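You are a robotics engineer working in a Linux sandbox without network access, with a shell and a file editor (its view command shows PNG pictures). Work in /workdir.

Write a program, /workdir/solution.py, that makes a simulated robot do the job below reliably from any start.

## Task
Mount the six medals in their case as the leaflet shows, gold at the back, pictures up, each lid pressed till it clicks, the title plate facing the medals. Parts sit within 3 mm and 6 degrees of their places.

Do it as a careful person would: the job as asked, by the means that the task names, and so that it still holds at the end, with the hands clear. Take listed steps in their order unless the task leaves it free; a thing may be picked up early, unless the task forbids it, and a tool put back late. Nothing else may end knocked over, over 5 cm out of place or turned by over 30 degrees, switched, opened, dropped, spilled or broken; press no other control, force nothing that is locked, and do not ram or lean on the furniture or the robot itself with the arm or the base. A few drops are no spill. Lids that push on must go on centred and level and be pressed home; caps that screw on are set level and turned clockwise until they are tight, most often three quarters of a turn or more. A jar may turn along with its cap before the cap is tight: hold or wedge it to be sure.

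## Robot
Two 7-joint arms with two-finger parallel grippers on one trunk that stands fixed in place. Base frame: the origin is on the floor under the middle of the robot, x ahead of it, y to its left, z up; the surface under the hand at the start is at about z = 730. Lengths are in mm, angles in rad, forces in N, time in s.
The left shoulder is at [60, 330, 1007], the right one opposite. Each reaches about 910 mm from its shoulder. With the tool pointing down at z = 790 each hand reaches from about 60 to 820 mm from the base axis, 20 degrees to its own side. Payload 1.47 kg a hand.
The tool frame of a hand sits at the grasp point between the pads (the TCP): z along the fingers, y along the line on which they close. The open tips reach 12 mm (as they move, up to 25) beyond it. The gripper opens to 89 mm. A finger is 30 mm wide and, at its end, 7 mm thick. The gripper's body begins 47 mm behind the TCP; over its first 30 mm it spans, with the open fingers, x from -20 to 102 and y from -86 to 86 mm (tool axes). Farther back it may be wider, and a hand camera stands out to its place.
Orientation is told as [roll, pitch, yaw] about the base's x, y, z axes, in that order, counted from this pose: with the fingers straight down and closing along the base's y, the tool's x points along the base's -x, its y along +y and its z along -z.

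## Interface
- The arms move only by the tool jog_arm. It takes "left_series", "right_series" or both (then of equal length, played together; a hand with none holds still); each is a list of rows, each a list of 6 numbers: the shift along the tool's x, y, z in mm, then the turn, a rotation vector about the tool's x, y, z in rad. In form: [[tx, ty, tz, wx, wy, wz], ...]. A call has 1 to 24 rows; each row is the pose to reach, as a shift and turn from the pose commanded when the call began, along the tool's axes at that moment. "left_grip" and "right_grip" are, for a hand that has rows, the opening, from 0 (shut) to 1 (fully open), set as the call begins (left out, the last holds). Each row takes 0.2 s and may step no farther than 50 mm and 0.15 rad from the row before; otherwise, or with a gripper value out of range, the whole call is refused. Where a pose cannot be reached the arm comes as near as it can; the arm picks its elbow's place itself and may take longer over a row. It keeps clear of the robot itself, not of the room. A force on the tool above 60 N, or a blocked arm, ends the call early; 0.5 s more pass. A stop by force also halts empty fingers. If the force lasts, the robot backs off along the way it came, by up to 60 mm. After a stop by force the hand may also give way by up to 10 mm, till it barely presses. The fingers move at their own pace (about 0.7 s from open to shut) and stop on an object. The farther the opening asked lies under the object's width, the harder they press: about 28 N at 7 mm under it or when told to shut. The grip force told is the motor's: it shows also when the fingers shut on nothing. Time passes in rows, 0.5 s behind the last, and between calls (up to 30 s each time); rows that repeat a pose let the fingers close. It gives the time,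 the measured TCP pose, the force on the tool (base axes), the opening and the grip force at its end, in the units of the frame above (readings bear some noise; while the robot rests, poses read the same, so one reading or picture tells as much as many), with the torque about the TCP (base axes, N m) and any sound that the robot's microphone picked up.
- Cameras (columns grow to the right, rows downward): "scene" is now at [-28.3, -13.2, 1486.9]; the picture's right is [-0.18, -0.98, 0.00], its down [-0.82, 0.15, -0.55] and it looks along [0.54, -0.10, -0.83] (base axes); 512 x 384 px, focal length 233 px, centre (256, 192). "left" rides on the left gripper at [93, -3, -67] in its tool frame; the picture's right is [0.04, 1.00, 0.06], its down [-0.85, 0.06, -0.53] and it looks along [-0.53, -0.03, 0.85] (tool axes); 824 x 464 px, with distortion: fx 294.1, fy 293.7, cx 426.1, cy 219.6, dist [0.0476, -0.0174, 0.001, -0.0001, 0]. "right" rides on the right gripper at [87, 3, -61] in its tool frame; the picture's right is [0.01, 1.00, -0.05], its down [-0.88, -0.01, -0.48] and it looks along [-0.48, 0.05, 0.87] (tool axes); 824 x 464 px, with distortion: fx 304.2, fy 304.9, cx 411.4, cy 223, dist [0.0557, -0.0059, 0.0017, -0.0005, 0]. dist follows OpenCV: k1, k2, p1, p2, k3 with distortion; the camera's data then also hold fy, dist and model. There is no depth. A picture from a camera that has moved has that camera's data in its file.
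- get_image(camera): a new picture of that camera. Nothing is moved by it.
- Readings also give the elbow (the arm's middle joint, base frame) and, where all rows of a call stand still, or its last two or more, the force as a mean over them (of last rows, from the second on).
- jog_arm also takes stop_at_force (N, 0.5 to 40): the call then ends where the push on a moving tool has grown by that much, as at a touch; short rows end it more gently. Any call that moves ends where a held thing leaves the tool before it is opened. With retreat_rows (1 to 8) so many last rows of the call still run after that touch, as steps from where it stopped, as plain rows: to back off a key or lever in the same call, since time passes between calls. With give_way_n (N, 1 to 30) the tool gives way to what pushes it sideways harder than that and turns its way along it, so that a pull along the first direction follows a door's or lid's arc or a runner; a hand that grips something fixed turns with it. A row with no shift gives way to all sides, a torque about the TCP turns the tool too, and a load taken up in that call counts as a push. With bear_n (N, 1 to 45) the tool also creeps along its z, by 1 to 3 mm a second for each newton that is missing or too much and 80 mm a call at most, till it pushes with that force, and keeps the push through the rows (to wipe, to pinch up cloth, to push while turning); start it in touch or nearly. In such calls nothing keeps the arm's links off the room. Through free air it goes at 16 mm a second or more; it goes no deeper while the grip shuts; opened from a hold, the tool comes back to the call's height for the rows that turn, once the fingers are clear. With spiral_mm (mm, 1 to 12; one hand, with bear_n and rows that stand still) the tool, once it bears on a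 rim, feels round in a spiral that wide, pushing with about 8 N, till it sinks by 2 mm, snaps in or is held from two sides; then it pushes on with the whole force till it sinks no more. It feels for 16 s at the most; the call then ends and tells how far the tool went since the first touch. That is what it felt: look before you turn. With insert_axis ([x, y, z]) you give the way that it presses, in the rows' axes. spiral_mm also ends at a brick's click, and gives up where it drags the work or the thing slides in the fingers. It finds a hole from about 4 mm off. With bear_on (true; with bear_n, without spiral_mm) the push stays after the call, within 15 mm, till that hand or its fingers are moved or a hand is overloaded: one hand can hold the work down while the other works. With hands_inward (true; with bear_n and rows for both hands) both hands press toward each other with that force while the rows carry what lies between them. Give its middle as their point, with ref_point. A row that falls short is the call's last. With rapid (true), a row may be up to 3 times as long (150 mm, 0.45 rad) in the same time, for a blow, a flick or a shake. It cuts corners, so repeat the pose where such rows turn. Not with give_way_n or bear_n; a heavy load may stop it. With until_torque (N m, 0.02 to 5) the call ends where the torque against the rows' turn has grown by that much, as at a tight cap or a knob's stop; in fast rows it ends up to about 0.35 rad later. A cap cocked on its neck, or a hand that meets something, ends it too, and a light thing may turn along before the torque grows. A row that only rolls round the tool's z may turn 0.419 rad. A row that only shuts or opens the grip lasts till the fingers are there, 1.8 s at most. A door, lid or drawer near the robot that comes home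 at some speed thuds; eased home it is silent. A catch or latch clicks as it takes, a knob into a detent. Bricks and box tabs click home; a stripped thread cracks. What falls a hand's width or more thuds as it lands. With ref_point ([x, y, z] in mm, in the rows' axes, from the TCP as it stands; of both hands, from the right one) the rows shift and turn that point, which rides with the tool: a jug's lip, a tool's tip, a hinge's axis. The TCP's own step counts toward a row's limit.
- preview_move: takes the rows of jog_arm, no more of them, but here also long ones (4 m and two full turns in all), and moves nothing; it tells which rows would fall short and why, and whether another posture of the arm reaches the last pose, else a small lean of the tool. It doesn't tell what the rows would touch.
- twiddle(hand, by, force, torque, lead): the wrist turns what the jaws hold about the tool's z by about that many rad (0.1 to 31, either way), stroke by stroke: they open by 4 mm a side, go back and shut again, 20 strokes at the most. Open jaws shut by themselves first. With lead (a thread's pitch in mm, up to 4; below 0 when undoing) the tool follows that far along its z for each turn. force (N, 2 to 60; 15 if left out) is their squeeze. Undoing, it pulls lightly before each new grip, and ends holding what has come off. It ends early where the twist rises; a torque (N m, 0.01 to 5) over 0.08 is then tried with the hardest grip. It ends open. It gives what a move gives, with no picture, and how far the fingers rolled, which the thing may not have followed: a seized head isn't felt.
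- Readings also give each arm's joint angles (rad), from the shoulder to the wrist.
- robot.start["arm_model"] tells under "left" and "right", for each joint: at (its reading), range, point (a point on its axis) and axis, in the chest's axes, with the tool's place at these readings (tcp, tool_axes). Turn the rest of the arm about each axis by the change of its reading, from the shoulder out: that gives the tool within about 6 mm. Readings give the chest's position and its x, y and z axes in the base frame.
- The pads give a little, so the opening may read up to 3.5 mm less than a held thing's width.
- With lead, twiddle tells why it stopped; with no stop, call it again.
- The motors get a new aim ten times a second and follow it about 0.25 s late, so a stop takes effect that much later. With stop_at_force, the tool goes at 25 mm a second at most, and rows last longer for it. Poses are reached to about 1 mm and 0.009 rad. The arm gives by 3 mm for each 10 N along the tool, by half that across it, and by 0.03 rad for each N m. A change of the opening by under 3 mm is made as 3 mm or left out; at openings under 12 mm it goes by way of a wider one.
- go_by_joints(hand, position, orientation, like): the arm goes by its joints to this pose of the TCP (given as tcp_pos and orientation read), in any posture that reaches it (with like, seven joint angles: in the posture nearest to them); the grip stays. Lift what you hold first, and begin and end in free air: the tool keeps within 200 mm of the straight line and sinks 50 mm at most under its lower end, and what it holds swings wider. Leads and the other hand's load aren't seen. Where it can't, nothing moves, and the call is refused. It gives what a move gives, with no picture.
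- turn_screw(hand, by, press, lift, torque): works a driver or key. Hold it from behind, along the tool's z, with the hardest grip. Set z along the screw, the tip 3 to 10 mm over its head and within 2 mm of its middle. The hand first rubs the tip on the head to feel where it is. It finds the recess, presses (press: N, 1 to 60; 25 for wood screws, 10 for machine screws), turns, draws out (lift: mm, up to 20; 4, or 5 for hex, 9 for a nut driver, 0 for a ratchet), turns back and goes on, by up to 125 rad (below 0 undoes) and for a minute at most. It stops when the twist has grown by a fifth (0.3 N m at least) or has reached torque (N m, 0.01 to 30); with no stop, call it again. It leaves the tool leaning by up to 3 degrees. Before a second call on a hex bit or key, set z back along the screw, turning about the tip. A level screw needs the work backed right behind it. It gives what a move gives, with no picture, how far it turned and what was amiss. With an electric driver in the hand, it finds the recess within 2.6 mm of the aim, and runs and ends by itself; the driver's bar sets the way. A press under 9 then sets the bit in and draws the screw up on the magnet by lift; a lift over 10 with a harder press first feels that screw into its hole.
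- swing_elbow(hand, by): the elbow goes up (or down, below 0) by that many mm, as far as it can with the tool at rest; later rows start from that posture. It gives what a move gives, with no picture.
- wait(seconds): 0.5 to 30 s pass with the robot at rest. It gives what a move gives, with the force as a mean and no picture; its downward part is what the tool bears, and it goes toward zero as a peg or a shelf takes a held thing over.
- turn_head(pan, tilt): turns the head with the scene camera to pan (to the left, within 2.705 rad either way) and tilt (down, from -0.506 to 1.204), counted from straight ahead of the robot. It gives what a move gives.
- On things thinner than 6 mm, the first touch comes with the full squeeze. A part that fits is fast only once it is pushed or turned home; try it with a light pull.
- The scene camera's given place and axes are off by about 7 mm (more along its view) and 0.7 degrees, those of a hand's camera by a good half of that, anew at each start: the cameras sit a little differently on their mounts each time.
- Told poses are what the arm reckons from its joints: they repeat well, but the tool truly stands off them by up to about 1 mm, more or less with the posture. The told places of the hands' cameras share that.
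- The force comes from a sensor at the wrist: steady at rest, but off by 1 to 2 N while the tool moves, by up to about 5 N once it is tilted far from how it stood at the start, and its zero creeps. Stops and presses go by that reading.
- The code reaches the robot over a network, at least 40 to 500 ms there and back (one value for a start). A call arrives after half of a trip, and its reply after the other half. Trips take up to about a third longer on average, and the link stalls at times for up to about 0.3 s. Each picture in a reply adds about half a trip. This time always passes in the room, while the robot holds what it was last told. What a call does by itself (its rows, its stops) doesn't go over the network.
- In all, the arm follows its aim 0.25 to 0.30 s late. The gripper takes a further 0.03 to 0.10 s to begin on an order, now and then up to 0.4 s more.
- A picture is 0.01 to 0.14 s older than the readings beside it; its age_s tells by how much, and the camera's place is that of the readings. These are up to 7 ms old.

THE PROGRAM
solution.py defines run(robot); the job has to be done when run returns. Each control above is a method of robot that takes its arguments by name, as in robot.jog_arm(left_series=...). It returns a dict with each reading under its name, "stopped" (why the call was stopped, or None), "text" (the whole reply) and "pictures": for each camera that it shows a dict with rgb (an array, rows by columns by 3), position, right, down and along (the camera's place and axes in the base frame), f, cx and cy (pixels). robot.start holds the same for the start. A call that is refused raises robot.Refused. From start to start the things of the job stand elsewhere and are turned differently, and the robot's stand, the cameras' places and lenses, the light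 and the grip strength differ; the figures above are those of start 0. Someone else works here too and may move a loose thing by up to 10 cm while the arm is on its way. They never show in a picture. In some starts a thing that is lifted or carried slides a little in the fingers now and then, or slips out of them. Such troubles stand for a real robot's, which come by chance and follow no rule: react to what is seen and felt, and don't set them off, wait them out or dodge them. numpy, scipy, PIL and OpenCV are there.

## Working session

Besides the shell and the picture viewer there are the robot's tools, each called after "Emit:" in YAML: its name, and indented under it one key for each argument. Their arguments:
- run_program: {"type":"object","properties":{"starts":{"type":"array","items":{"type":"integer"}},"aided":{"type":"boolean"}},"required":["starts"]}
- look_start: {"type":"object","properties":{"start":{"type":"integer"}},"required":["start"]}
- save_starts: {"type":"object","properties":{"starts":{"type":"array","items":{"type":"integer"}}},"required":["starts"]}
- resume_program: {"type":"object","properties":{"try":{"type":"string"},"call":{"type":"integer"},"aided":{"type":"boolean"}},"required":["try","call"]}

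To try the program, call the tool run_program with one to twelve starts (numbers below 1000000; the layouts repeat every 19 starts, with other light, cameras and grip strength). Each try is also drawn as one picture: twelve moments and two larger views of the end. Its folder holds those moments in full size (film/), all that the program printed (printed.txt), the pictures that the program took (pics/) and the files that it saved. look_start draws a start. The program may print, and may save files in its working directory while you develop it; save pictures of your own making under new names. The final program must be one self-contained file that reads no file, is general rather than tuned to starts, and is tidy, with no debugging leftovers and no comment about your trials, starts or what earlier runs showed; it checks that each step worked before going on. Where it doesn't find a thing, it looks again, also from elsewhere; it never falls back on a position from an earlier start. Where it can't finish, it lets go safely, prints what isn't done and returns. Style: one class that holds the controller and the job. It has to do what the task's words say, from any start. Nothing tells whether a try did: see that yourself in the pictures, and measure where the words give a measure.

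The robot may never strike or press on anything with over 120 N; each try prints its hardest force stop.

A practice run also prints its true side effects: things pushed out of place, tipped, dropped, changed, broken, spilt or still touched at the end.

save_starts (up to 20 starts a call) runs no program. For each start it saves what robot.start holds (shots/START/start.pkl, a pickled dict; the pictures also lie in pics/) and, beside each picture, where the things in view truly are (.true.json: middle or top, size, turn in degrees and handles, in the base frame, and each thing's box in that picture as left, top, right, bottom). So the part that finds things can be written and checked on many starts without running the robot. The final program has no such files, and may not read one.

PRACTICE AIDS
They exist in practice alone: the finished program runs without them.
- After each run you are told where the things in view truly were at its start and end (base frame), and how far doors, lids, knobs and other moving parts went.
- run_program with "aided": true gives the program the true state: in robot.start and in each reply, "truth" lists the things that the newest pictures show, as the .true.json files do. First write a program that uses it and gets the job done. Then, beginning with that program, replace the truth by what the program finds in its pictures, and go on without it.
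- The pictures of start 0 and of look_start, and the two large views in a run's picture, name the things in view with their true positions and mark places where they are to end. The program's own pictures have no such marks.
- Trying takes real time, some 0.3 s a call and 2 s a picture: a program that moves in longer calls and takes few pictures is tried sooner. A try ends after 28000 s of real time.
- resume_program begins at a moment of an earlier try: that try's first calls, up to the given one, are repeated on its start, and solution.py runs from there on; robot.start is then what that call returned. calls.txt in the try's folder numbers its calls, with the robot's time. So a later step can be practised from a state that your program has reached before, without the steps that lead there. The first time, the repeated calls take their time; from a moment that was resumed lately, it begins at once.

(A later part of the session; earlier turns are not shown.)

```bash
cd /workdir; wc dev/p2_job.py; sed -n 1,420p dev/p2_job.py
```

```text
  664  3907 36508 dev/p2_job.py


# ----------------------------------------------------------------- the job

class MedalMounter:
    """Drives both arms and does the job. A step that fails raises RuntimeError."""

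    def __init__(self, robot):
        self.robot = robot
        self.readings = robot.start
        self.hands = [SimpleNamespace(name=name, side=side, shoulder=SHOULDER * [1, side, 1], aim=None,
                                      mounts=[], error=None, parked=False, held=None)
                      for name, side in SIDE.items()]
        for hand in self.hands:
            hand.aim = self.pose(hand)
        self.case = None
        self.mat = None
        self.loose = []
        self.area = None
        self.stacks = {hole: [] for hole in HOLES}

    @property
    def scale(self):
        return self.case[4]

    # Moving and sensing.

    def pose(self, hand):
        angles = self.readings[hand.name + "_orientation"][::-1]
        return unwound(hand, np.r_[self.readings[hand.name + "_tcp_pos"], angles])

    def opening(self, hand):
        return self.readings[hand.name + "_grip_width"]

    def jog(self, hand, *goals, step=40.0, rest=2, opening=None, **options):
        """Moves through the poses; tells whether the hand got to the last one."""
        path = [hand.aim]
        for goal in goals:
            change = goal - path[-1]
            count = max(np.linalg.norm(change[:3]) / step, abs(change[3:]).sum() / 0.14)
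            path += list(np.linspace(path[-1], goal, int(np.ceil(count)) + 1)[1:])
        path = path[1:] + path[-1:] * rest
        if opening is not None:
            options[hand.name + "_grip"] = float(np.clip(opening / FULL_OPENING, 0, 1))
        for first in range(0, len(path), 24):
            axes, poses = axes_of(hand.aim), path[first:first + 24]
            options[hand.name + "_series"] = [
                np.r_[(pose - hand.aim)[:3] @ axes, Rotation.from_matrix(axes.T @ axes_of(pose)).as_rotvec()].tolist()
                for pose in poses]
            self.readings = self.robot.jog_arm(**options)
            hand.aim = poses[-1]
            if self.readings["stopped"] or "out of reach" in self.readings["text"] or "bear_n" in options:
                hand.aim = self.pose(hand)
                return False
        return True

    def move(self, hand, *goals, **options):
        if not self.jog(hand, *goals, **options):
            raise RuntimeError(self.readings["stopped"] or "a pose was out of reach")

    def grip(self, hand, opening):
        self.move(hand, rest=4, opening=opening)

    def settle(self, hand, goal, tolerance):
        """Nudges the hand till its readings lie within the tolerance of the goal, value by value."""
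        for _ in range(4):
            miss = goal - self.pose(hand)
            log("    settle", miss)  #dbg
            if (abs(miss) < tolerance).all():
                return
            self.move(hand, hand.aim + miss * (abs(miss) > np.multiply(tolerance, 0.5)), stop_at_force=5.0)

    def touch(self, hand, depth, force=3.0):
        """Feels straight down by `depth` at most; tells whether it met something."""
        self.jog(hand, lifted(hand.aim, -depth), step=1.0, stop_at_force=force)
        return bool(self.readings["stopped"])

    def rise(self, hand, height):
        """Lifts the finger tips to at least this height over the mat."""
        missing = self.mat + height - tip_height(hand.aim, self.opening(hand))
        if missing > 1:
            self.jog(hand, lifted(hand.aim, min(missing, 40)), drawn_in(hand, lifted(hand.aim, missing)), rest=0)

    def travel(self, hand, goal, height=60.0, via=(), **options):
        """Goes to a pose, over the points `via`, with the finger tips at least `height` over the mat."""
        for other in self.hands:
            if other is not hand:
                self.park(other)
        hand.parked = False
        goal = unwound(hand, goal)
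        way = [hand.aim, *(drawn_in(hand, np.r_[point[:2], goal[2:]]) for point in via), goal]
        way = [lifted(pose, max(self.mat + height - tip_height(pose, 40.0), 0)) for pose in way]
        self.move(hand, *way, goal, **options)

    def raise_elbow(self, hand):
        if self.readings[hand.name + "_elbow"][2] < hand.shoulder[2] + 70:
            self.readings = self.robot.swing_elbow(hand=hand.name, by=90.0)
            hand.aim = self.pose(hand)

    def park(self, hand):
        """Takes the hand out of the other one's way and puts its elbow up."""
        if hand.parked:
            return
        across = 380.0
        if self.mat is not None:
            self.rise(hand, 90.0)
            across = max(across, hand.side * self.case[1] + 320)
            clear = np.r_[min(hand.aim[0], self.case[0] - 60), hand.aim[1], self.mat + 260, hand.aim[3], 0, 0]
            self.jog(hand, drawn_in(hand, clear), rest=0)
        self.readings = self.robot.go_by_joints(hand=hand.name, position=[400.0, hand.side * across, 1040.0],
                                                orientation=[0.0, 0.0, hand.side * 0.6], like=ELBOW_UP)
        hand.aim, hand.parked = self.pose(hand), True

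    def look(self, hand):
        """A view from the hand's camera, with the tool's pose and the fingers masked."""
        view = make_view(self.robot.get_image(camera=hand.name)["pictures"][hand.name])
        if hand.error is None:
            pose = self.pose(hand)
            hand.mounts.append(np.r_[[view.eye - pose[:3]], view.axes] @ axes_of(pose))
        mount = np.mean(hand.mounts, axis=0)
        axes = view.axes.T @ mount[1:]
        view.pose = unwound(hand, np.r_[view.eye - axes @ mount[0], tool_angles(axes)])
        if hand.error is not None:
            view = corrected(view, hand.error)
        view = without(view, *(from_tool(view.pose, solid) for solid in finger_solids(self.opening(hand))))
        keep(self, hand, view)  #dbg
        return view

    def look_at(self, hand, target, distance, yaw, pitch, **options):
        """Points the hand's camera at the target from that far, and looks."""
        mount = np.mean(hand.mounts, axis=0)
        pose = drawn_in(hand, pose_for(target, mount[0] + distance * mount[3], yaw, pitch))
        pose[3] += hand.side * max(WRIST_RANGE[0] - wrist_turn(hand, pose), 0)
        self.travel(hand, drawn_in(hand, pose), rest=3, **options)
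        return self.look(hand)

    # Finding the case and the parts.

    def spot_case(self):
        """Finds the case roughly with the head's camera."""
        for pan, tilt in ((0.0, 0.95), (0.5, 0.95), (-0.5, 0.95), (0.0, 0.7)):
            self.readings = self.robot.turn_head(pan=pan, tilt=tilt)
            view = make_view(self.robot.get_image(camera="scene")["pictures"]["scene"])
            self.case = search_case(view, [600.0, 0.0, 760.0], (350, 500), [0.95, 1.0, 1.05])
            if self.case is not None:
                return
        raise RuntimeError("the case was not found")

    def calibrate(self, hand):
        """Measures the camera's error, the set's scale and the heights, on the case."""
        view = self.look_at(hand, self.case[:3], 320.0, 0.0, 0.0, opening=70.0)
        rough = search_case(view, self.case[:3], (240, 280), np.arange(0.85, 1.16, 0.05))
        if rough is None:
            raise RuntimeError("the hand's camera did not find the case")
        case = np.r_[view.eye + (rough[:3] - view.eye) / rough[4], rough[3], 1.0, 0.0, 0.0]
        views, sightings = [], []

        def sighted(view, top=None):
            found = fit_case(view, case, [15, 15, 15, 0.05, 0, 0.02, 0.02], reaches=(24, 16, 8, 4))
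            log("  sighting", found.values, found.score)  #dbg
            if found.score < 0.6:
                raise RuntimeError("the case was not where it had been")
            views.append(view)
            sightings.append(found.values)
            return hand_eye(views, sightings, top)

        case = sighted(view)[1]
        for yaw, pitch in ((0.0, -0.3), (0.8, 0.0), (1.6, 0.0), (2.3, 0.2), (1.2, 0.25)):
            target = case[:3] + [-25.0, hand.side * 20.0, 0.0]
            case = sighted(self.look_at(hand, target, 195.0, hand.side * yaw, pitch))[1]
        spot = (hole_centre(case, ("gold", 1)) + hole_centre(case, ("silver", 1 - hand.side))) / 2
        self.travel(hand, pose_for(spot + 14 * UP, hold_point(70.0, 0, 0), case[3]))
        if not self.touch(hand, 28.0):
            raise RuntimeError("the fingers did not find the case's top")
        view = self.look(hand)
        self.move(hand, lifted(hand.aim, 40.0), rest=0)
        error, case, misfit = sighted(view, tip_height(view.pose * [1, 1, 1, 1, 0, 0], self.opening(hand)))
        log("calibrated", hand.name, error, case, misfit)  #dbg
        if misfit > 0.6:
            raise RuntimeError("the views of the case do not agree")
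        hand.error, self.case = error, np.r_[case[:5], 0.0, 0.0]
        self.mat = case[2] - CASE_HEIGHT * self.scale

    def on_mat(self, x, y, height=0.0):
        """A point over the mat, counted from the case's middle along its sides."""
        return np.r_[self.case[:2], self.mat] + about_z(self.case[3]) @ [x, y, height]

    def beside_case(self, points):
        """How far points lie outside the case's outline."""
        local = ((points - self.case[:3]) @ about_z(self.case[3]))[..., :2]
        return (abs(local) - CASE_HALF * self.scale).max(-1)

    def survey(self, hand, shift=0.0):
        """Lists the loose parts on this hand's side anew."""
        discs = []
        for x, y in ((-130, 110), (-110, 320), (50, 320), (60, 150)):
            target = self.on_mat(x + shift / 2, hand.side * (y + shift), 8.0)
            view = self.look_at(hand, target, 300.0, hand.side * abs(shift) / 100, 0.15 * (x < 0), opening=FULL_OPENING)
            discs += find_discs(view, target, (170, 190), self.scale)
        self.loose = [part for part in self.loose if hand.side * (part.centre[1] - self.case[1]) < 0]
        for disc in sorted(discs, key=lambda d: -d.score * unit(d.view.eye - d.centre)[2]):
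            taken = [part.centre for part in self.loose] + [hole_centre(self.case, hole) for hole in HOLES]
            if np.linalg.norm((taken - disc.centre)[:, :2], axis=1).min() > 20:
                part = identify([disc.view], disc, self.scale)
                log(" disc", disc.centre, disc.radius, disc.score, part and (part.kind, part.size, part.score))  #dbg
                if part and part.score > 0.5:
                    part.sure, part.tried = False, []
                    self.loose.append(part)

    def nearer_hand(self, point):
        return min(self.hands, key=lambda hand: np.linalg.norm(point - hand.shoulder))

    def over(self, hand, point, height):
        """A pose with the finger tips over a point, leaning no more than the reach asks."""
        yaw = hand.side * max(hand.side * bearing(hand, point) + WRIST_RANGE[0] + 0.05, 0.0)
        for pitch in np.arange(0.0, -0.46, -0.05):
            pose = pose_for(np.r_[point[:2], self.mat + height], hold_point(60.0, pitch, 0), yaw, pitch)
            if overreach(hand, pose) < 0:
                break
        return drawn_in(hand, pose)

    def inspect(self, hand, part):
        """Looks closely at a part; tells whether it is still there, and notes how it lies."""
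        inward = np.array([10.0, 55.0 * np.sign(self.case[1] - part.centre[1]), 0.0])
        views = []
        self.raise_elbow(hand)
        for point, height in ((part.centre + inward, 90.0), (part.centre, 50.0)):
            self.travel(hand, self.over(hand, point, height), 50.0, opening=75.0, rest=3)
            views.insert(0, self.look(hand))
        discs = find_discs(views[0], np.r_[part.centre[:2], self.mat + 8], (60, 60), self.scale)
        discs = [disc for disc in discs if np.linalg.norm((disc.centre - part.centre)[:2]) < 25]
        found = identify(views, discs[0], self.scale) if discs else None
        log("inspect", part.kind, part.size, part.centre, "->", found)  #dbg
        if not found or found.score < 0.55:
            self.forget(part)
            return False
        vars(part).update(vars(found), sure=True)
        return True

    def forget(self, part):
        self.loose = [other for other in self.loose if other is not part]

    # Planning a grip.

    def ground_under(self, part):
        """The height of what the fingers meet beside a level part, and the part's height over that."""
        underside = part.centre[2] - HEIGHT[part.kind] * self.scale / 2
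        options = [(self.mat, 0.0), (self.mat - MAT_THICKNESS, 0.0)]
        if self.beside_case(part.centre) < 0:
            options = [(self.case[2], 0.0)]
        elif part.kind in METALS:
            options.append((self.mat, PEDESTAL_HEIGHT * self.scale))
        return min(options, key=lambda option: abs(sum(option) - underside))

    def finger_room(self, part, yaw):
        """The gap between the open fingers and whatever lies beside the part."""
        outline = np.array([(x, side * (part.radius + y), 0.0) for side in (1, -1) for x, y in (
            (-16, 5), (0, 5), (16, 5), (-16, 13), (16, 13), (-10, 20), (0, 20), (10, 20))])
        outline = part.centre + outline @ about_z(yaw).T
        gaps = [np.linalg.norm((outline - other.centre)[:, :2], axis=1).min() - other.radius
                for other in self.loose if np.linalg.norm(other.centre - part.centre) > 1]
        if self.beside_case(part.centre) > 0:
            gaps.append(self.beside_case(outline).min() - 2)
        return min(gaps, default=50.0)

    def overhang(self, pose):
        """How far the gripper's body stands out behind or beside the area of the parts."""
        body = from_tool(pose, np.array([(0, 75, -60), (0, -75, -60), (125, 20, -60), (125, -20, -60), (-40, 0, -150)]))
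        low, high = self.area
        return max(body[:, 0].max() - high[0], body[:, 1].max() - high[1] - 40, low[1] - body[:, 1].min() - 40, 30) - 30

    def grips(self, hand, part, pitch):
        """Lists the poses for taking a part that is to lie level when the hand leans by `pitch`."""
        normal = turned([*part.slant, 0.0])[:, 2] if self.is_tilted(part) else UP
        underside = part.centre - normal * HEIGHT[part.kind] * self.scale / 2
        offset = hold_point(2 * part.radius, pitch, PROTRUSION[part.kind])
        for turn in np.arange(WRIST_RANGE[0] + 0.03, WRIST_RANGE[1], 0.08):
            yaw = bearing(hand, part.centre) + hand.side * turn
            ahead, across, up = normal @ about_z(yaw)
            pose = pose_for(underside, offset, yaw, pitch + np.arctan2(ahead, up))
            if abs(across) < 0.1 and pose[4] > -0.5 and reaches(hand, pose):
                room = self.finger_room(part, yaw)
                cost = (max(6 - room, 0) ** 2 / 8 + self.overhang(pose) / 15 + 20 * abs(across)
                        + 12 * (pitch ** 2 + pose[4] ** 2) + 4 * abs(pitch)
                        + sum(3 * np.cos(yaw - tried) ** 8 for tried in part.tried))
                yield SimpleNamespace(hand=hand, pose=pose, offset=offset, pitch=pitch, cost=cost)

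    @staticmethod
    def is_tilted(part):
        return np.linalg.norm(part.slant) > 0.12

    def plan(self, part, target, pitches, yaw_range):
        """The best way for one hand to bring a part to the target, a medal upright, or None."""
        plans = []
        for hand, pitch in product(self.hands, pitches):
            offset = hold_point(2 * part.radius, pitch, PROTRUSION[part.kind])

            def can_put(yaw):
                return (abs(wrapped(yaw - self.case[3])) <= yaw_range
                        and reaches(hand, unwound(hand, pose_for(target, offset, yaw, pitch))))

            free_yaw = next(filter(can_put, self.case[3] + np.array([0, 0.15, -0.15, 0.3, -0.3, 0.5, -0.5, 0.7, -0.7])), None)
            for grip in self.grips(hand, part, pitch):
                grip.yaw = wrapped(grip.pose[3] + self.case[3] - part.turn) if part.kind in METALS else free_yaw
                if grip.yaw is not None and can_put(grip.yaw):
                    grip.cost += (0.3 * abs(grip.pose[3] - grip.yaw) + abs(grip.yaw - self.case[3]) + 0.5 * hand.parked
                                  + max(-hand.side * part.centre[1], 0) / 100)
                    plans.append(grip)
        return min(plans, key=lambda plan: plan.cost, default=None)

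    def plan_to_hole(self, part):
        plans = []
        for hole in self.holes_for(part):
            plan = self.plan(part, hole_centre(self.case, hole) + 8 * UP, (0.0, -0.08, -0.16), 0.71)
            if plan:
                plan.hole = hole
                plans.append(plan)
        return min(plans, key=lambda plan: plan.cost, default=None)

    def plan_to_mat(self, part):
        """Plans to set a tilted or distant part down where a hand can take it on to its hole."""
        hand = self.nearer_hand(part.centre)
        ground = self.on_mat(-50.0, hand.side * 200.0)
        spots = bare_spots(self.look_at(hand, ground, 330.0, 0.0, 0.15, opening=FULL_OPENING), ground, (200, 300),
                           part.radius + 14)
        takers = [taker for taker, hole in product(self.hands, self.holes_for(part))
                  if self.over(taker, hole_centre(self.case, hole), 30.0)[4] > -0.17] or self.hands

        def cost(spot):
            crowd = min(np.linalg.norm((spot - other.centre)[:2]) - other.radius for other in self.loose)
            return (np.linalg.norm(spot - part.centre) + np.linalg.norm(spot - self.on_mat(-80.0, 0.0))
                    + 20 * max(part.radius + 25 - min(crowd, self.beside_case(spot)), 0)
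                    + 20 * max(min(overreach(taker, np.r_[spot + 25 * UP, 0, 0, 0]) for taker in takers) + 10, 0))

        for spot in sorted(spots, key=cost)[:24:4]:
            plan = self.plan(part, spot, np.arange(-0.48, 0.41, 0.08), np.pi)
            if plan:
                plan.spot = spot
                return plan
        raise RuntimeError("no way was found to take the part")

    # Taking and placing round parts.

    def pick(self, part, plan):
        hand, scale, width = plan.hand, self.scale, 2 * part.radius
        opening = width + np.clip(10 + self.finger_room(part, plan.pose[3]), 5, 12)
        self.travel(hand, lifted(plan.pose, 45.0), 45.0, opening=opening, rest=1)
        self.move(hand, lifted(plan.pose, 18.0), stop_at_force=6.0)
        view = self.look(hand)
        found = fit_part([view], part.kind, part.size, scale, [*part.centre, *part.slant], [3, 3, 0.3, 0.02, 0.02])
        shift = found.values[:3] - part.centre
        log("pick", hand.name, plan.pose, plan.pitch, plan.yaw, plan.cost, "shift", shift, found.score)  #dbg
        if found.score < 0.45 or np.linalg.norm(shift) > 4:
            raise RuntimeError("the part was no longer where it had been")
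        goal = shifted(plan.pose, shift)
        part.tried.append(goal[3])
        if self.is_tilted(part):
            self.move(hand, lifted(goal, 6.0), stop_at_force=5.0, rest=0)
            if self.touch(hand, 6.5):
                self.move(hand, lifted(hand.aim, 0.5 + tip_length(width) - tip_length(opening)), rest=0)
        else:
            ground, stand = self.ground_under(part)
            self.move(hand, lifted(goal, ground + 4 - tip_height(goal, opening)), step=3.0, stop_at_force=5.0, rest=0)
            self.touch(hand, 8.0)
            felt = tip_height(self.pose(hand), self.opening(hand))
            log("  felt", felt - ground, self.readings[hand.name + "_force"], (self.pose(hand) - goal), self.readings[hand.name + "_elbow"])  #dbg
            if abs(felt - ground) > 2.5:
                raise RuntimeError("the fingers did not come down beside the part")
            goal = lifted(goal, felt + stand + PROTRUSION[part.kind] - tip_height(goal, width))
            self.move(hand, goal)
            self.settle(hand, goal, [1.5, 1.5, 0.25 if part.kind in METALS else 0.6, 1, 1, 1])
        self.grip(hand, width - 9)
        log("  gripped", self.opening(hand) - width, self.readings[hand.name + "_gripper_force"], self.readings[hand.name + "_force"], self.pose(hand) - goal)  #dbg
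        if not self.holds(hand, width):
            raise RuntimeError("the fingers did not get hold of the part")
        self.forget(part)
        up = UP @ tool_axes(0.0, plan.pitch)
        centre = plan.offset + up * (HEIGHT[part.kind] * scale / 2 + goal[2] - self.pose(hand)[2])
        hand.held = SimpleNamespace(part=part, width=width, centre=centre, up=up, source=goal)
        self.move(hand, lifted(hand.aim, 14.0), np.r_[lifted(hand.aim, 28.0)[:4], plan.pitch, 0.0], step=7.0, rest=0)

    def holds(self, hand, width):
        return self.readings[hand.name + "_gripper_force"] > 5 and max(width - 4.5, 1) < self.opening(hand) < width + 2

    def let_go(self, hand):
        self.grip(hand, max(self.opening(hand) + 7, 14))
        hand.held = None
        self.move(hand, lifted(hand.aim, 25.0), step=8.0)

    def set_down(self, hand, pose):
        """Lowers what the hand holds till it rests, near that pose, and lets go."""
        self.travel(hand, lifted(pose, 25.0), 45.0, rest=1)
        self.jog(hand, lifted(hand.aim, -19.0), step=3.0, rest=0, stop_at_force=4.0)
        self.touch(hand, 20.0)
        self.let_go(hand)

    def measure_held(self, hand, view):
        """Notes how the part sits between the fingers; gives the middle of its underside."""
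        held, axes = hand.held, axes_of(view.pose)
        start = np.r_[from_tool(view.pose, held.centre), np.cross(UP, axes @ held.up)[:2]]
        found = fit_part([view], held.part.kind, held.part.size, self.scale, start, [2, 2, 0.1, 0.1, 0.1])
        slid = fit_part([view], held.part.kind, held.part.size, self.scale, start, [4, 4, 3, 0.3, 0.3], (16, 10, 6, 4))
        log("  held", held.centre, "->", (found.values[:3] - view.pose[:3]) @ axes, found.values[3:5], found.score, "slid", (slid.values[:3] - view.pose[:3]) @ axes, slid.score)  #dbg
        if slid.score > found.score + 0.1:
            found = slid
        held.centre, held.up = (found.values[:3] - view.pose[:3]) @ axes, part_axes(found.values)[:, 2] @ axes
        if not self.holds(hand, held.width) or found.score < 0.4 or np.linalg.norm(found.values[3:5]) > 0.2:
            raise RuntimeError("the part did not sit well between the fingers")
        return held.centre - held.up * HEIGHT[held.part.kind] * self.scale / 2

    def measure_case(self, view):
        filled = [hole for hole in HOLES if self.stacks[hole]]
        found = fit_case(view, self.case, [5, 5, 0.5, 0.03, 0, 0.002, 0.002], filled)
        log("  case", found.values - self.case, found.score)  #dbg
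        if found.score < 0.55:
            raise RuntimeError("the case was no longer where it had been")
        self.case[[0, 1, 3]] = found.values[[0, 1, 3]]
        return found.values

    def lane_to(self, hole, start):
```

```bash
cd /workdir; sed -n 420,664p dev/p2_job.py
```

```text
    def lane_to(self, hole, start):
        """Points that lead to a hole between the two rows, over none of the other holes."""
        side = np.sign((start[:3] - self.case[:3]) @ about_z(self.case[3])[:, 1])
        if side * HOLE_Y[hole[1]] > 50:
            return [self.on_mat(HOLE_X[hole[0]], side * 130.0)]
        lane = np.mean(list(HOLE_X.values())) * self.scale
        return [self.on_mat(lane, side * 130.0), self.on_mat(lane, HOLE_Y[hole[1]] + side * 20.0)]

    def insert(self, hand, plan):
        """Brings the held part down into its seat and lets go of it there."""
        kind = hand.held.part.kind
        rim = UP * (kind != "capsule") * (HEIGHT["capsule"] - HOLE_DEPTH) * self.scale
        enough = -0.8 if kind in METALS else 1.8
        above = hole_centre(self.case, plan.hole) + rim + 18 * UP
        self.travel(hand, pose_for(above, plan.offset, plan.yaw, plan.pitch), 45.0, self.lane_to(plan.hole, hand.aim), rest=3)
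        for nudge in [np.zeros(3), np.zeros(3), *(0.8 * ring(4)[0])]:
            view = self.look(hand)
            underside = self.measure_held(hand, view)
            target = hole_centre(self.measure_case(view), plan.hole) + rim + nudge
            goal = shifted(view.pose, target - from_tool(view.pose, underside))
            self.move(hand, shifted(hand.aim, (lifted(goal, 3.0) - view.pose)[:3]), stop_at_force=5.0)
            self.settle(hand, lifted(goal, 3.0), [0.3, 0.3, 1, 1, 1, 1])
            for force in (2.5, 7.0):
                self.touch(hand, 10.0, force)
                log("  landed", kind, plan.hole, (goal - self.pose(hand))[:3], self.readings[hand.name + "_force"])  #dbg
                if goal[2] - self.pose(hand)[2] > enough:
                    self.let_go(hand)
                    return
            self.move(hand, lifted(hand.aim, 8.0), rest=3)
        raise RuntimeError("the part did not go into its seat")

    def seat_of(self, kind, hole):
        """Where the middle of a mounted part lies."""
        return hole_centre(self.case, hole) + (SEAT_HEIGHT[kind] + HEIGHT[kind] / 2 - HOLE_DEPTH) * self.scale * UP

    def is_seated(self, view, kind, hole):
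        seat = self.seat_of(kind, hole)
        found = fit_part([view], kind, hole[1], self.scale, [*seat, 0, 0], [2, 2, 1, 0.1, 0.1], floor=self.case[2])
        log("  seated?", kind, hole, found.values[:3] - seat, found.values[3:], found.score)  #dbg
        return found.score > 0.5 and np.linalg.norm(found.values[:3] - seat) < 3 and np.linalg.norm(found.values[3:5]) < 0.09

    def press(self, hand, plan):
        """Presses a lid home with a finger tip on either side of its ring."""
        opening = 2 * CAPSULE_RADIUS[plan.hole[1]] * self.scale - 14
        top = self.seat_of("lid", plan.hole) + HEIGHT["lid"] / 2 * self.scale * UP
        self.grip(hand, opening)
        self.move(hand, pose_for(top + 6 * UP, hold_point(opening, plan.pitch, 0), hand.aim[3], plan.pitch), stop_at_force=5.0)
        self.touch(hand, 9.0)
        log("  lid top", tip_height(self.pose(hand), self.opening(hand)) - top[2], extra(self.readings))  #dbg
        clicked = False
        for force in (15, 30, 45):
            self.jog(hand, rest=8, bear_n=force, insert_axis=(-UP @ axes_of(hand.aim)).tolist())
            log("  pressed", force, tip_height(self.pose(hand), self.opening(hand)) - top[2], self.readings[hand.name + "_force"], [k for k in self.readings if not k.startswith(("left", "right"))])  #dbg
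            clicked = "click" in self.readings["text"]
            if clicked:
                break
        self.jog(hand, lifted(hand.aim, 35.0), step=10.0)
        log("  lifted", self.pose(hand) - hand.aim)  #dbg
        hand.aim = self.pose(hand)
        self.is_seated(self.look(hand), "lid", plan.hole)  #dbg
        return clicked

    def holes_for(self, part):
        below = {"capsule": 0, "lid": 2}.get(part.kind, 1)
        return [(metal, part.size) for metal in METALS
                if len(self.stacks[metal, part.size]) == below and (below != 1 or metal == part.kind)]

    def mount(self, part):
        plan = None if self.is_tilted(part) else self.plan_to_hole(part)
        if plan is None or plan.cost > 6:
            plan = self.plan_to_mat(part)
            log("stage to", plan.spot)  #dbg
            self.pick(part, plan)
            plan.hand.held.source = pose_for(plan.spot, plan.offset, plan.yaw, plan.pitch)
            self.set_down(plan.hand, plan.hand.held.source)
            part.centre, part.tried = plan.spot + 5 * UP, []
            self.loose.append(part)
            return
        self.pick(part, plan)
        self.insert(plan.hand, plan)
        if not self.is_seated(self.look(plan.hand), part.kind, plan.hole):
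            log("NOT SEATED")  #dbg
        self.stacks[plan.hole].append(part.kind)
        if part.kind == "lid":
            self.press(plan.hand, plan)

    def mount_all(self, kind):
        holes = [hole for hole in HOLES if kind not in METALS or hole[0] == kind]
        mishaps = 0
        while mishaps < 5 and any(kind not in self.stacks[hole] for hole in holes):
            active = min(self.hands, key=lambda hand: hand.parked)
            parts = [part for part in self.loose if part.kind == kind and (self.holes_for(part) or not part.sure)]
            try:
                if not parts:
                    mishaps += 2
                    for hand in self.hands:
                        self.survey(hand, 15.0 * mishaps)
                    continue
                part = min(parts, key=lambda p: np.linalg.norm(p.centre - active.aim[:3]) + 1000 * len(p.tried)
                           + 400 * (self.nearer_hand(p.centre) is not active) + 800 * (p.score < 0.65))
                if self.inspect(self.nearer_hand(part.centre), part) and part.kind == kind and self.holes_for(part):
                    self.mount(part)
            except RuntimeError as trouble:
                print(f"{kind}: {str(trouble)[:100]}; looking again")
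                log("TROUBLE", trouble)  #dbg
                mishaps += 1
                self.recover()

    def recover(self):
        for hand in self.hands:
            if hand.parked:
                continue
            self.look(hand)  #dbg
            if hand.held and self.holds(hand, hand.held.width):
                self.set_down(hand, hand.held.source)
            else:
                self.let_go(hand)
            self.rise(hand, 60.0)
            view = self.look_at(hand, self.case[:3], 280.0, 0.0, 0.0, opening=FULL_OPENING)
            rough = search_case(view, self.case[:3], (240, 280), [self.scale])
            filled = [hole for hole in HOLES if self.stacks[hole]]
            self.case = fit_case(view, rough, [8, 8, 0, 0.05, 0, 0, 0], filled).values

    # The title plate.

    def find_plate(self):
        """The plate's middle, slants and turn, with its x on the lettered side."""
        for x, y in ((-140, 0), (-110, 180), (-110, -180), (-100, 0)):
            ground = self.on_mat(x, y)
            hand = self.nearer_hand(ground)
            self.raise_elbow(hand)
            views = [self.look_at(hand, ground, 260.0, hand.side * yaw, pitch, opening=FULL_OPENING)
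                     for yaw, pitch in ((0.0, -0.2), (0.0, 0.35), (1.4, 0.0))]
            plate = search_plate(views, ground, (130, 200), self.scale)
            if plate is None:
                continue
            found = fit_plate(views, self.scale, plate, [3, 3, 0.3, 0, 0.02, 0.05], (4, 3), self.mat + 12)
            plate, signs = found.values, []
            for side in (1, -1):
                beside = plate[:3] + part_axes(plate) @ [side * 75.0, 0.0, 90.0]
                self.travel(hand, drawn_in(hand, np.r_[beside, plate[5] + hand.side * np.pi / 2, 0.0, 0.0]), rest=3)
                signs.append(lettering(self.look(hand), plate, self.scale))
            log("plate", plate, found.score, np.array(signs) * 100)  #dbg
            if found.score > 0.4 and signs[0] > 0 > signs[1]:
                return np.r_[plate[:3], 0.0, 0.0, plate[5] + np.pi * (sum(signs) < 0)]
        raise RuntimeError("the title plate was not found")

    def over_slot(self, hand, held, case, lean):
        """The pose that sets the held plate's foot on the slot's mouth, its top leaning forward."""
        origin, case_axes = case_frame(case)
        upright = about_z(case[3] + np.pi) @ turned([0.0, lean, 0.0])
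        foot = held.centre - held.axes[:, 2] * PLATE_HALF[2] * self.scale
        return unwound(hand, pose_for(origin + case_axes @ SLOT, foot, *tool_angles(upright @ held.axes.T)))

    def plan_plate(self, plate):
        """The most upright grip with which a hand reaches both the plate and the slot."""
        axes = part_axes(plate)
        foot = plate[:3] - PLATE_HALF[2] * self.scale * UP
        ways = product(np.arange(-0.3, 0.95, 0.15), (0.0, 14.0, -14.0, 28.0, -28.0), (0.0, 0.03, 0.06, 0.09, 0.12))
        for pitch, along, lean in sorted(ways, key=lambda way: 3 * abs(way[0]) + abs(way[1]) / 25 + 400 * way[2] ** 2):
            plans = []
            for hand, quarter in product(self.hands, (1, -1)):
                pose = unwound(hand, pose_for(foot + along * axes[:, 1], hold_point(4.0, pitch, PROTRUSION["plate"]),
                                              plate[5] + quarter * np.pi / 2, pitch))
                held = SimpleNamespace(width=2 * PLATE_HALF[0] * self.scale, source=pose,
                                       centre=(plate[:3] - pose[:3]) @ axes_of(pose), axes=axes_of(pose).T @ axes)
                end = self.over_slot(hand, held, self.case, lean)
                if reaches(hand, pose) and reaches(hand, end):
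                    plans.append((max(wrist_turn(hand, pose), wrist_turn(hand, end)), hand, held, lean))
            if plans:
                return min(plans, key=lambda plan: plan[0])[1:]
        raise RuntimeError("no hand reaches both the title plate and the slot")

    def pick_plate(self, hand, held, plate):
        self.travel(hand, lifted(held.source, 45.0), 60.0, opening=30.0, rest=3)
        self.raise_elbow(hand)
        found = fit_plate([self.look(hand)], self.scale, plate, [3, 3, 0, 0, 0.02, 0.03], floor=self.mat + 12)
        shift = found.values - plate
        log("pick plate", hand.name, held.source, shift, found.score)  #dbg
        if found.score < 0.4:
            raise RuntimeError("the title plate was no longer where it had been")
        held.source = held.source + np.r_[shift[:3], shift[5], 0.0, 0.0]
        self.move(hand, held.source, stop_at_force=4.0, opening=18.0)
        self.settle(hand, held.source, [0.3, 0.3, 0.3, 0.006, 0.006, 0.01])
        self.grip(hand, 0.0)
        log("  gripped", self.opening(hand), self.readings[hand.name + "_gripper_force"], self.readings[hand.name + "_force"], self.pose(hand) - held.source)  #dbg
        if not self.holds(hand, held.width):
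            raise RuntimeError("the fingers did not get hold of the title plate")
        hand.held = held
        self.move(hand, lifted(hand.aim, 18.0), step=4.0, rest=0)

    def measure_plate(self, hand, view):
        held, axes = hand.held, axes_of(view.pose)
        normal, _, up = (axes @ held.axes).T
        start = np.r_[from_tool(view.pose, held.centre), np.cross(UP, up)[:2], np.arctan2(normal[1], normal[0])]
        found = fit_plate([view], self.scale, start, [1, 1, 0.1, 0.003, 0.003, 0.003], (6, 4))
        log("  held plate", found.values - start, found.score)  #dbg
        if not self.holds(hand, held.width):
            raise RuntimeError("the title plate left the fingers")
        if found.score > 0.4:
            held.centre, held.axes = (found.values[:3] - view.pose[:3]) @ axes, axes.T @ part_axes(found.values)

    def mount_plate(self):
        plate = self.find_plate()
        hand, held, lean = self.plan_plate(plate)
        self.pick_plate(hand, held, plate)
        above = lifted(self.over_slot(hand, held, self.case, lean), 12.0)
        self.travel(hand, above, 58.0, [self.on_mat(-90.0, 0.0)], rest=3)
        for nudge in [np.zeros(3), np.zeros(3), *(0.45 * ring(6)[0]), *(0.9 * ring(8)[0])]:
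            view = self.look(hand)
            self.measure_plate(hand, view)
            goal = shifted(self.over_slot(hand, held, self.measure_case(view), lean), nudge)
            self.move(hand, hand.aim + lifted(goal, 2.5) - view.pose, stop_at_force=5.0)
            self.settle(hand, lifted(goal, 2.5), [0.15, 0.25, 1, 0.004, 0.008, 0.008])
            self.touch(hand, 20.0)
            log("  landed plate", lean, goal - self.pose(hand), self.readings[hand.name + "_force"], self.readings[hand.name + "_torque"])  #dbg
            if goal[2] - self.pose(hand)[2] > 3:
                self.touch(hand, 12.0, 8.0)
                log("  pushed plate", goal - self.pose(hand), self.readings[hand.name + "_force"])  #dbg
                self.let_go(hand)
                self.look(hand)  #dbg
                return
            self.move(hand, lifted(hand.aim, 5.0), rest=3)
        raise RuntimeError("the title plate did not go into its slot")

    def run(self):
        for hand in self.hands:
            self.look(hand)
            self.park(hand)
        self.spot_case()
        self.mat = self.case[2] - CASE_HEIGHT
        for hand in self.hands:
            self.calibrate(hand)
            self.survey(hand)
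        points = np.array([part.centre for part in self.loose if part.score > 0.65] + [self.on_mat(120, 0)])
        self.area = points.min(0), points.max(0)
        for kind in ("capsule", "gold", "silver", "lid"):
            self.mount_all(kind)
        self.mount_plate()
        for hand in self.hands:
            self.park(hand)


def run(robot):
    MedalMounter(robot).run()
```

```bash
cd /workdir; sed -n '/fitting to edges/,/the case$/p' dev/p1_vision.py; cat dev/kv.py; cat dev/mont.py; ls runs/008_start1 runs/008_start1/film
```

```text
# ------------------------------------------------------- fitting to edges

def find_edges(view, name, points, tangents, outward, reach):
    """Looks for edges within `reach` pixels of a model's points.

    With a layer's name it takes those where the layer falls off outward,
    without one any change of colour.
    """
    pixels = project(view, points)
    along = unit(project(view, points + 0.1 * tangents) - pixels)
    normal = np.c_[along[:, 1], -along[:, 0]]
    normal[((project(view, points + 0.1 * outward) - pixels) * normal).sum(1) < 0] *= -1
    steps = np.arange(-reach - 2.5, reach + 2.6, 0.5)
    lines = pixels[:, None] + steps[:, None] * normal[:, None]
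    image = layer(view, name) if name else view.rgb
    profile = sum(sample(image, lines + k * along[:, None], cv2.INTER_CUBIC) for k in (-1, 0, 1))
    slope = gaussian_filter1d(profile, 1.3 + reach / 10, axis=1, order=1) * 2 / 3
    slope = -slope if name else np.linalg.norm(slope, axis=2)
    peaks = (slope >= np.roll(slope, 1, 1)) & (slope > np.roll(slope, -1, 1)) & (abs(steps) <= reach)
    best = (peaks * slope * np.exp(-0.5 * (steps / reach) ** 2)).argmax(1).clip(1, len(steps) - 2)
    rows = np.arange(len(points))
    a, b, c = (slope[rows, best + k] for k in (-1, 0, 1))
    offset = steps[best] + np.clip(0.25 * (a - c) / np.minimum(a - 2 * b + c, -1e-6), -0.5, 0.5)
    found = pixels + offset[:, None] * normal
    free = sample(view.free, pixels, cv2.INTER_NEAREST) > 0
    return SimpleNamespace(pixels=found, normal=normal, offset=offset, free=free,
                           good=free & peaks[rows, best] & (b > 1.8))


def edge_errors(view, points, edges):
    good = edges.good
    return ((project(view, points[good]) - edges.pixels[good]) * edges.normal[good]).sum(1)


def fit(model, views, start, spread, stages):
    """Fits model(values, view) -> points, tangents, outward, visible to the views.

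    `spread` tells how far each value may stray from `start` (0 holds it) and
    `stages` lists the layers and search widths. The result's `score` is the
    share of the visible outline that lies on an edge.
    """
    start, spread = np.array(start, float), np.array(spread, float)
    values, loose = start.copy(), np.flatnonzero(spread)

    def observe(name, reach):
        found = []
        for view in views:
            *outline, visible = model(values, view)
            edges = find_edges(view, name, *outline, reach)
            edges.good &= visible
            edges.free &= visible
            found.append(edges)
        return found

    def errors(at):
        return np.concatenate([edge_errors(v, model(at, v)[0], e) for v, e in zip(views, seen)])

    for name, reach in stages:
        seen = observe(name, reach)
        base = errors(values)
        nudges = np.diag(spread * 1e-3)[loose]
        slopes = np.array([errors(values + nudge) - base for nudge in nudges]).T * 1e3
        strayed, step = (values - start)[loose] / spread[loose], np.zeros(len(loose))
        for width in reach * np.array([1.0, 0.6, 0.4, 0.25, 0.25]):
            weighted = slopes.T / (1 + ((base + slopes @ step) / width) ** 2) ** 2
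            step = -np.linalg.solve(weighted @ slopes + np.eye(len(loose)), weighted @ base + strayed)
        values[loose] += step * spread[loose]
    seen = observe(stages[-1][0], 2.5)
    hits = sum(np.exp(-0.5 * (e.offset[e.good] / 0.8) ** 2).sum() for e in seen)
    count = sum(e.free.sum() for e in seen)
    return SimpleNamespace(values=values, score=hits / max(count, 12), edges=seen)


# ---------------------------------------------------------------- the case
"""kv.py RUN call call ... : montage of kept views (cropped round the fingers with -c)"""
import sys,glob,pickle,os
from cur import *
import cur
from mont import mont
def rundir(r): return glob.glob(f'/workdir/runs/{r}*')[0] if not os.path.isdir(f'/workdir/runs/{r}') else f'/workdir/runs/{r}'
_C={}
def kept(r):
    if r not in _C:
        d=rundir(r); K=pickle.load(open(d+'/kept.pkl','rb'))
        F=sorted([f for f in glob.glob(d+'/pics/*.png') if 'scene' not in f and '/000_' not in f],key=lambda f:int(os.path.basename(f).split('_')[0]))
        _C[r]={k[0]:(k,f) for k,f in zip(K,F)}
    return _C[r]
def getv(r,call):
    K=kept(r); call=max(c for c in K if c<=call); (c,name,v,op,state),f=K[call]
    rgb=cv2.imread(f)[:,:,::-1].astype(np.float32)
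    view=SimpleNamespace(**v,rgb=rgb,layers={},free=np.pad(np.ones(np.subtract(rgb.shape[:2],8),np.uint8),4))
    view=without(view,*(from_tool(view.pose,s) for s in finger_solids(op)))
    job=MedalMounter.__new__(MedalMounter); vars(job).update(copy.deepcopy(state)); job.readings={name+'_grip_width':op}
    return view,job,[h for h in job.hands if h.name==name][0]
def bgr(v): return np.ascontiguousarray(v.rgb[:,:,::-1].astype(np.uint8))
def crop(v,im,point,half=(110,130),k=2,pts=()):
    c=project(v,np.array(point,float)); M=np.array([[-k,0,k*(c[0]+half[1])],[0,-k,k*(c[1]+half[0])]])
    o=cv2.warpAffine(im,M,(int(2*half[1]*k),int(2*half[0]*k)),flags=cv2.INTER_CUBIC)
    for P,col in pts:
        for u in (project(v,P) if P.shape[1]==3 else P): cv2.circle(o,tuple(np.round(M@np.r_[u,1]).astype(int).tolist()),1,col,-1)
    return o
def label(im,t):
    im=np.ascontiguousarray(im); cv2.putText(im,str(t),(5,20),0,.7,(0,255,255),2); return im
if __name__=='__main__':
    a=sys.argv[1:]; c='-c' in a; a=[x for x in a if x!='-c']; ims=[]
    for n in a[1:]:
        v,j,h=getv(a[0],int(n))
        ims.append(label(crop(v,bgr(v),from_tool(v.pose,np.array([0,0,30.])),k=1.5) if c else bgr(v)[::-1,::-1],n))
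    mont(ims,4 if c else 2)
import sys,pickle,numpy as np,cv2
def load(f):
    if f.endswith('.pkl'): return pickle.load(open(f,'rb'))['rgb'][:,:,::-1]
    return cv2.imread(f)
def mont(ims,cols,out='/workdir/dev/m.png'):
    h=max(i.shape[0] for i in ims); w=max(i.shape[1] for i in ims)
    rows=(len(ims)+cols-1)//cols
    W=np.zeros((rows*h,cols*w,3),np.uint8)
    for k,i in enumerate(ims):
        if i.ndim==2: i=cv2.cvtColor(i,cv2.COLOR_GRAY2BGR)
        W[k//cols*h:k//cols*h+i.shape[0],k%cols*w:k%cols*w+i.shape[1]]=i
    cv2.imwrite(out,W)
if __name__=='__main__':
    mont([load(f)[::-1,::-1] for f in sys.argv[2:]],int(sys.argv[1]))
runs/008_start1:
calls.txt
film
film.png
kept.pkl
log.txt
pics
printed.txt
solution.py

runs/008_start1/film:
00_0s.png
01_33s.png
02_74s.png
03_118s.png
04_167s.png
05_234s.png
06_327s.png
07_452s.png
08_621s.png
09_729s.png
10_852s.png
11_995s.png
```

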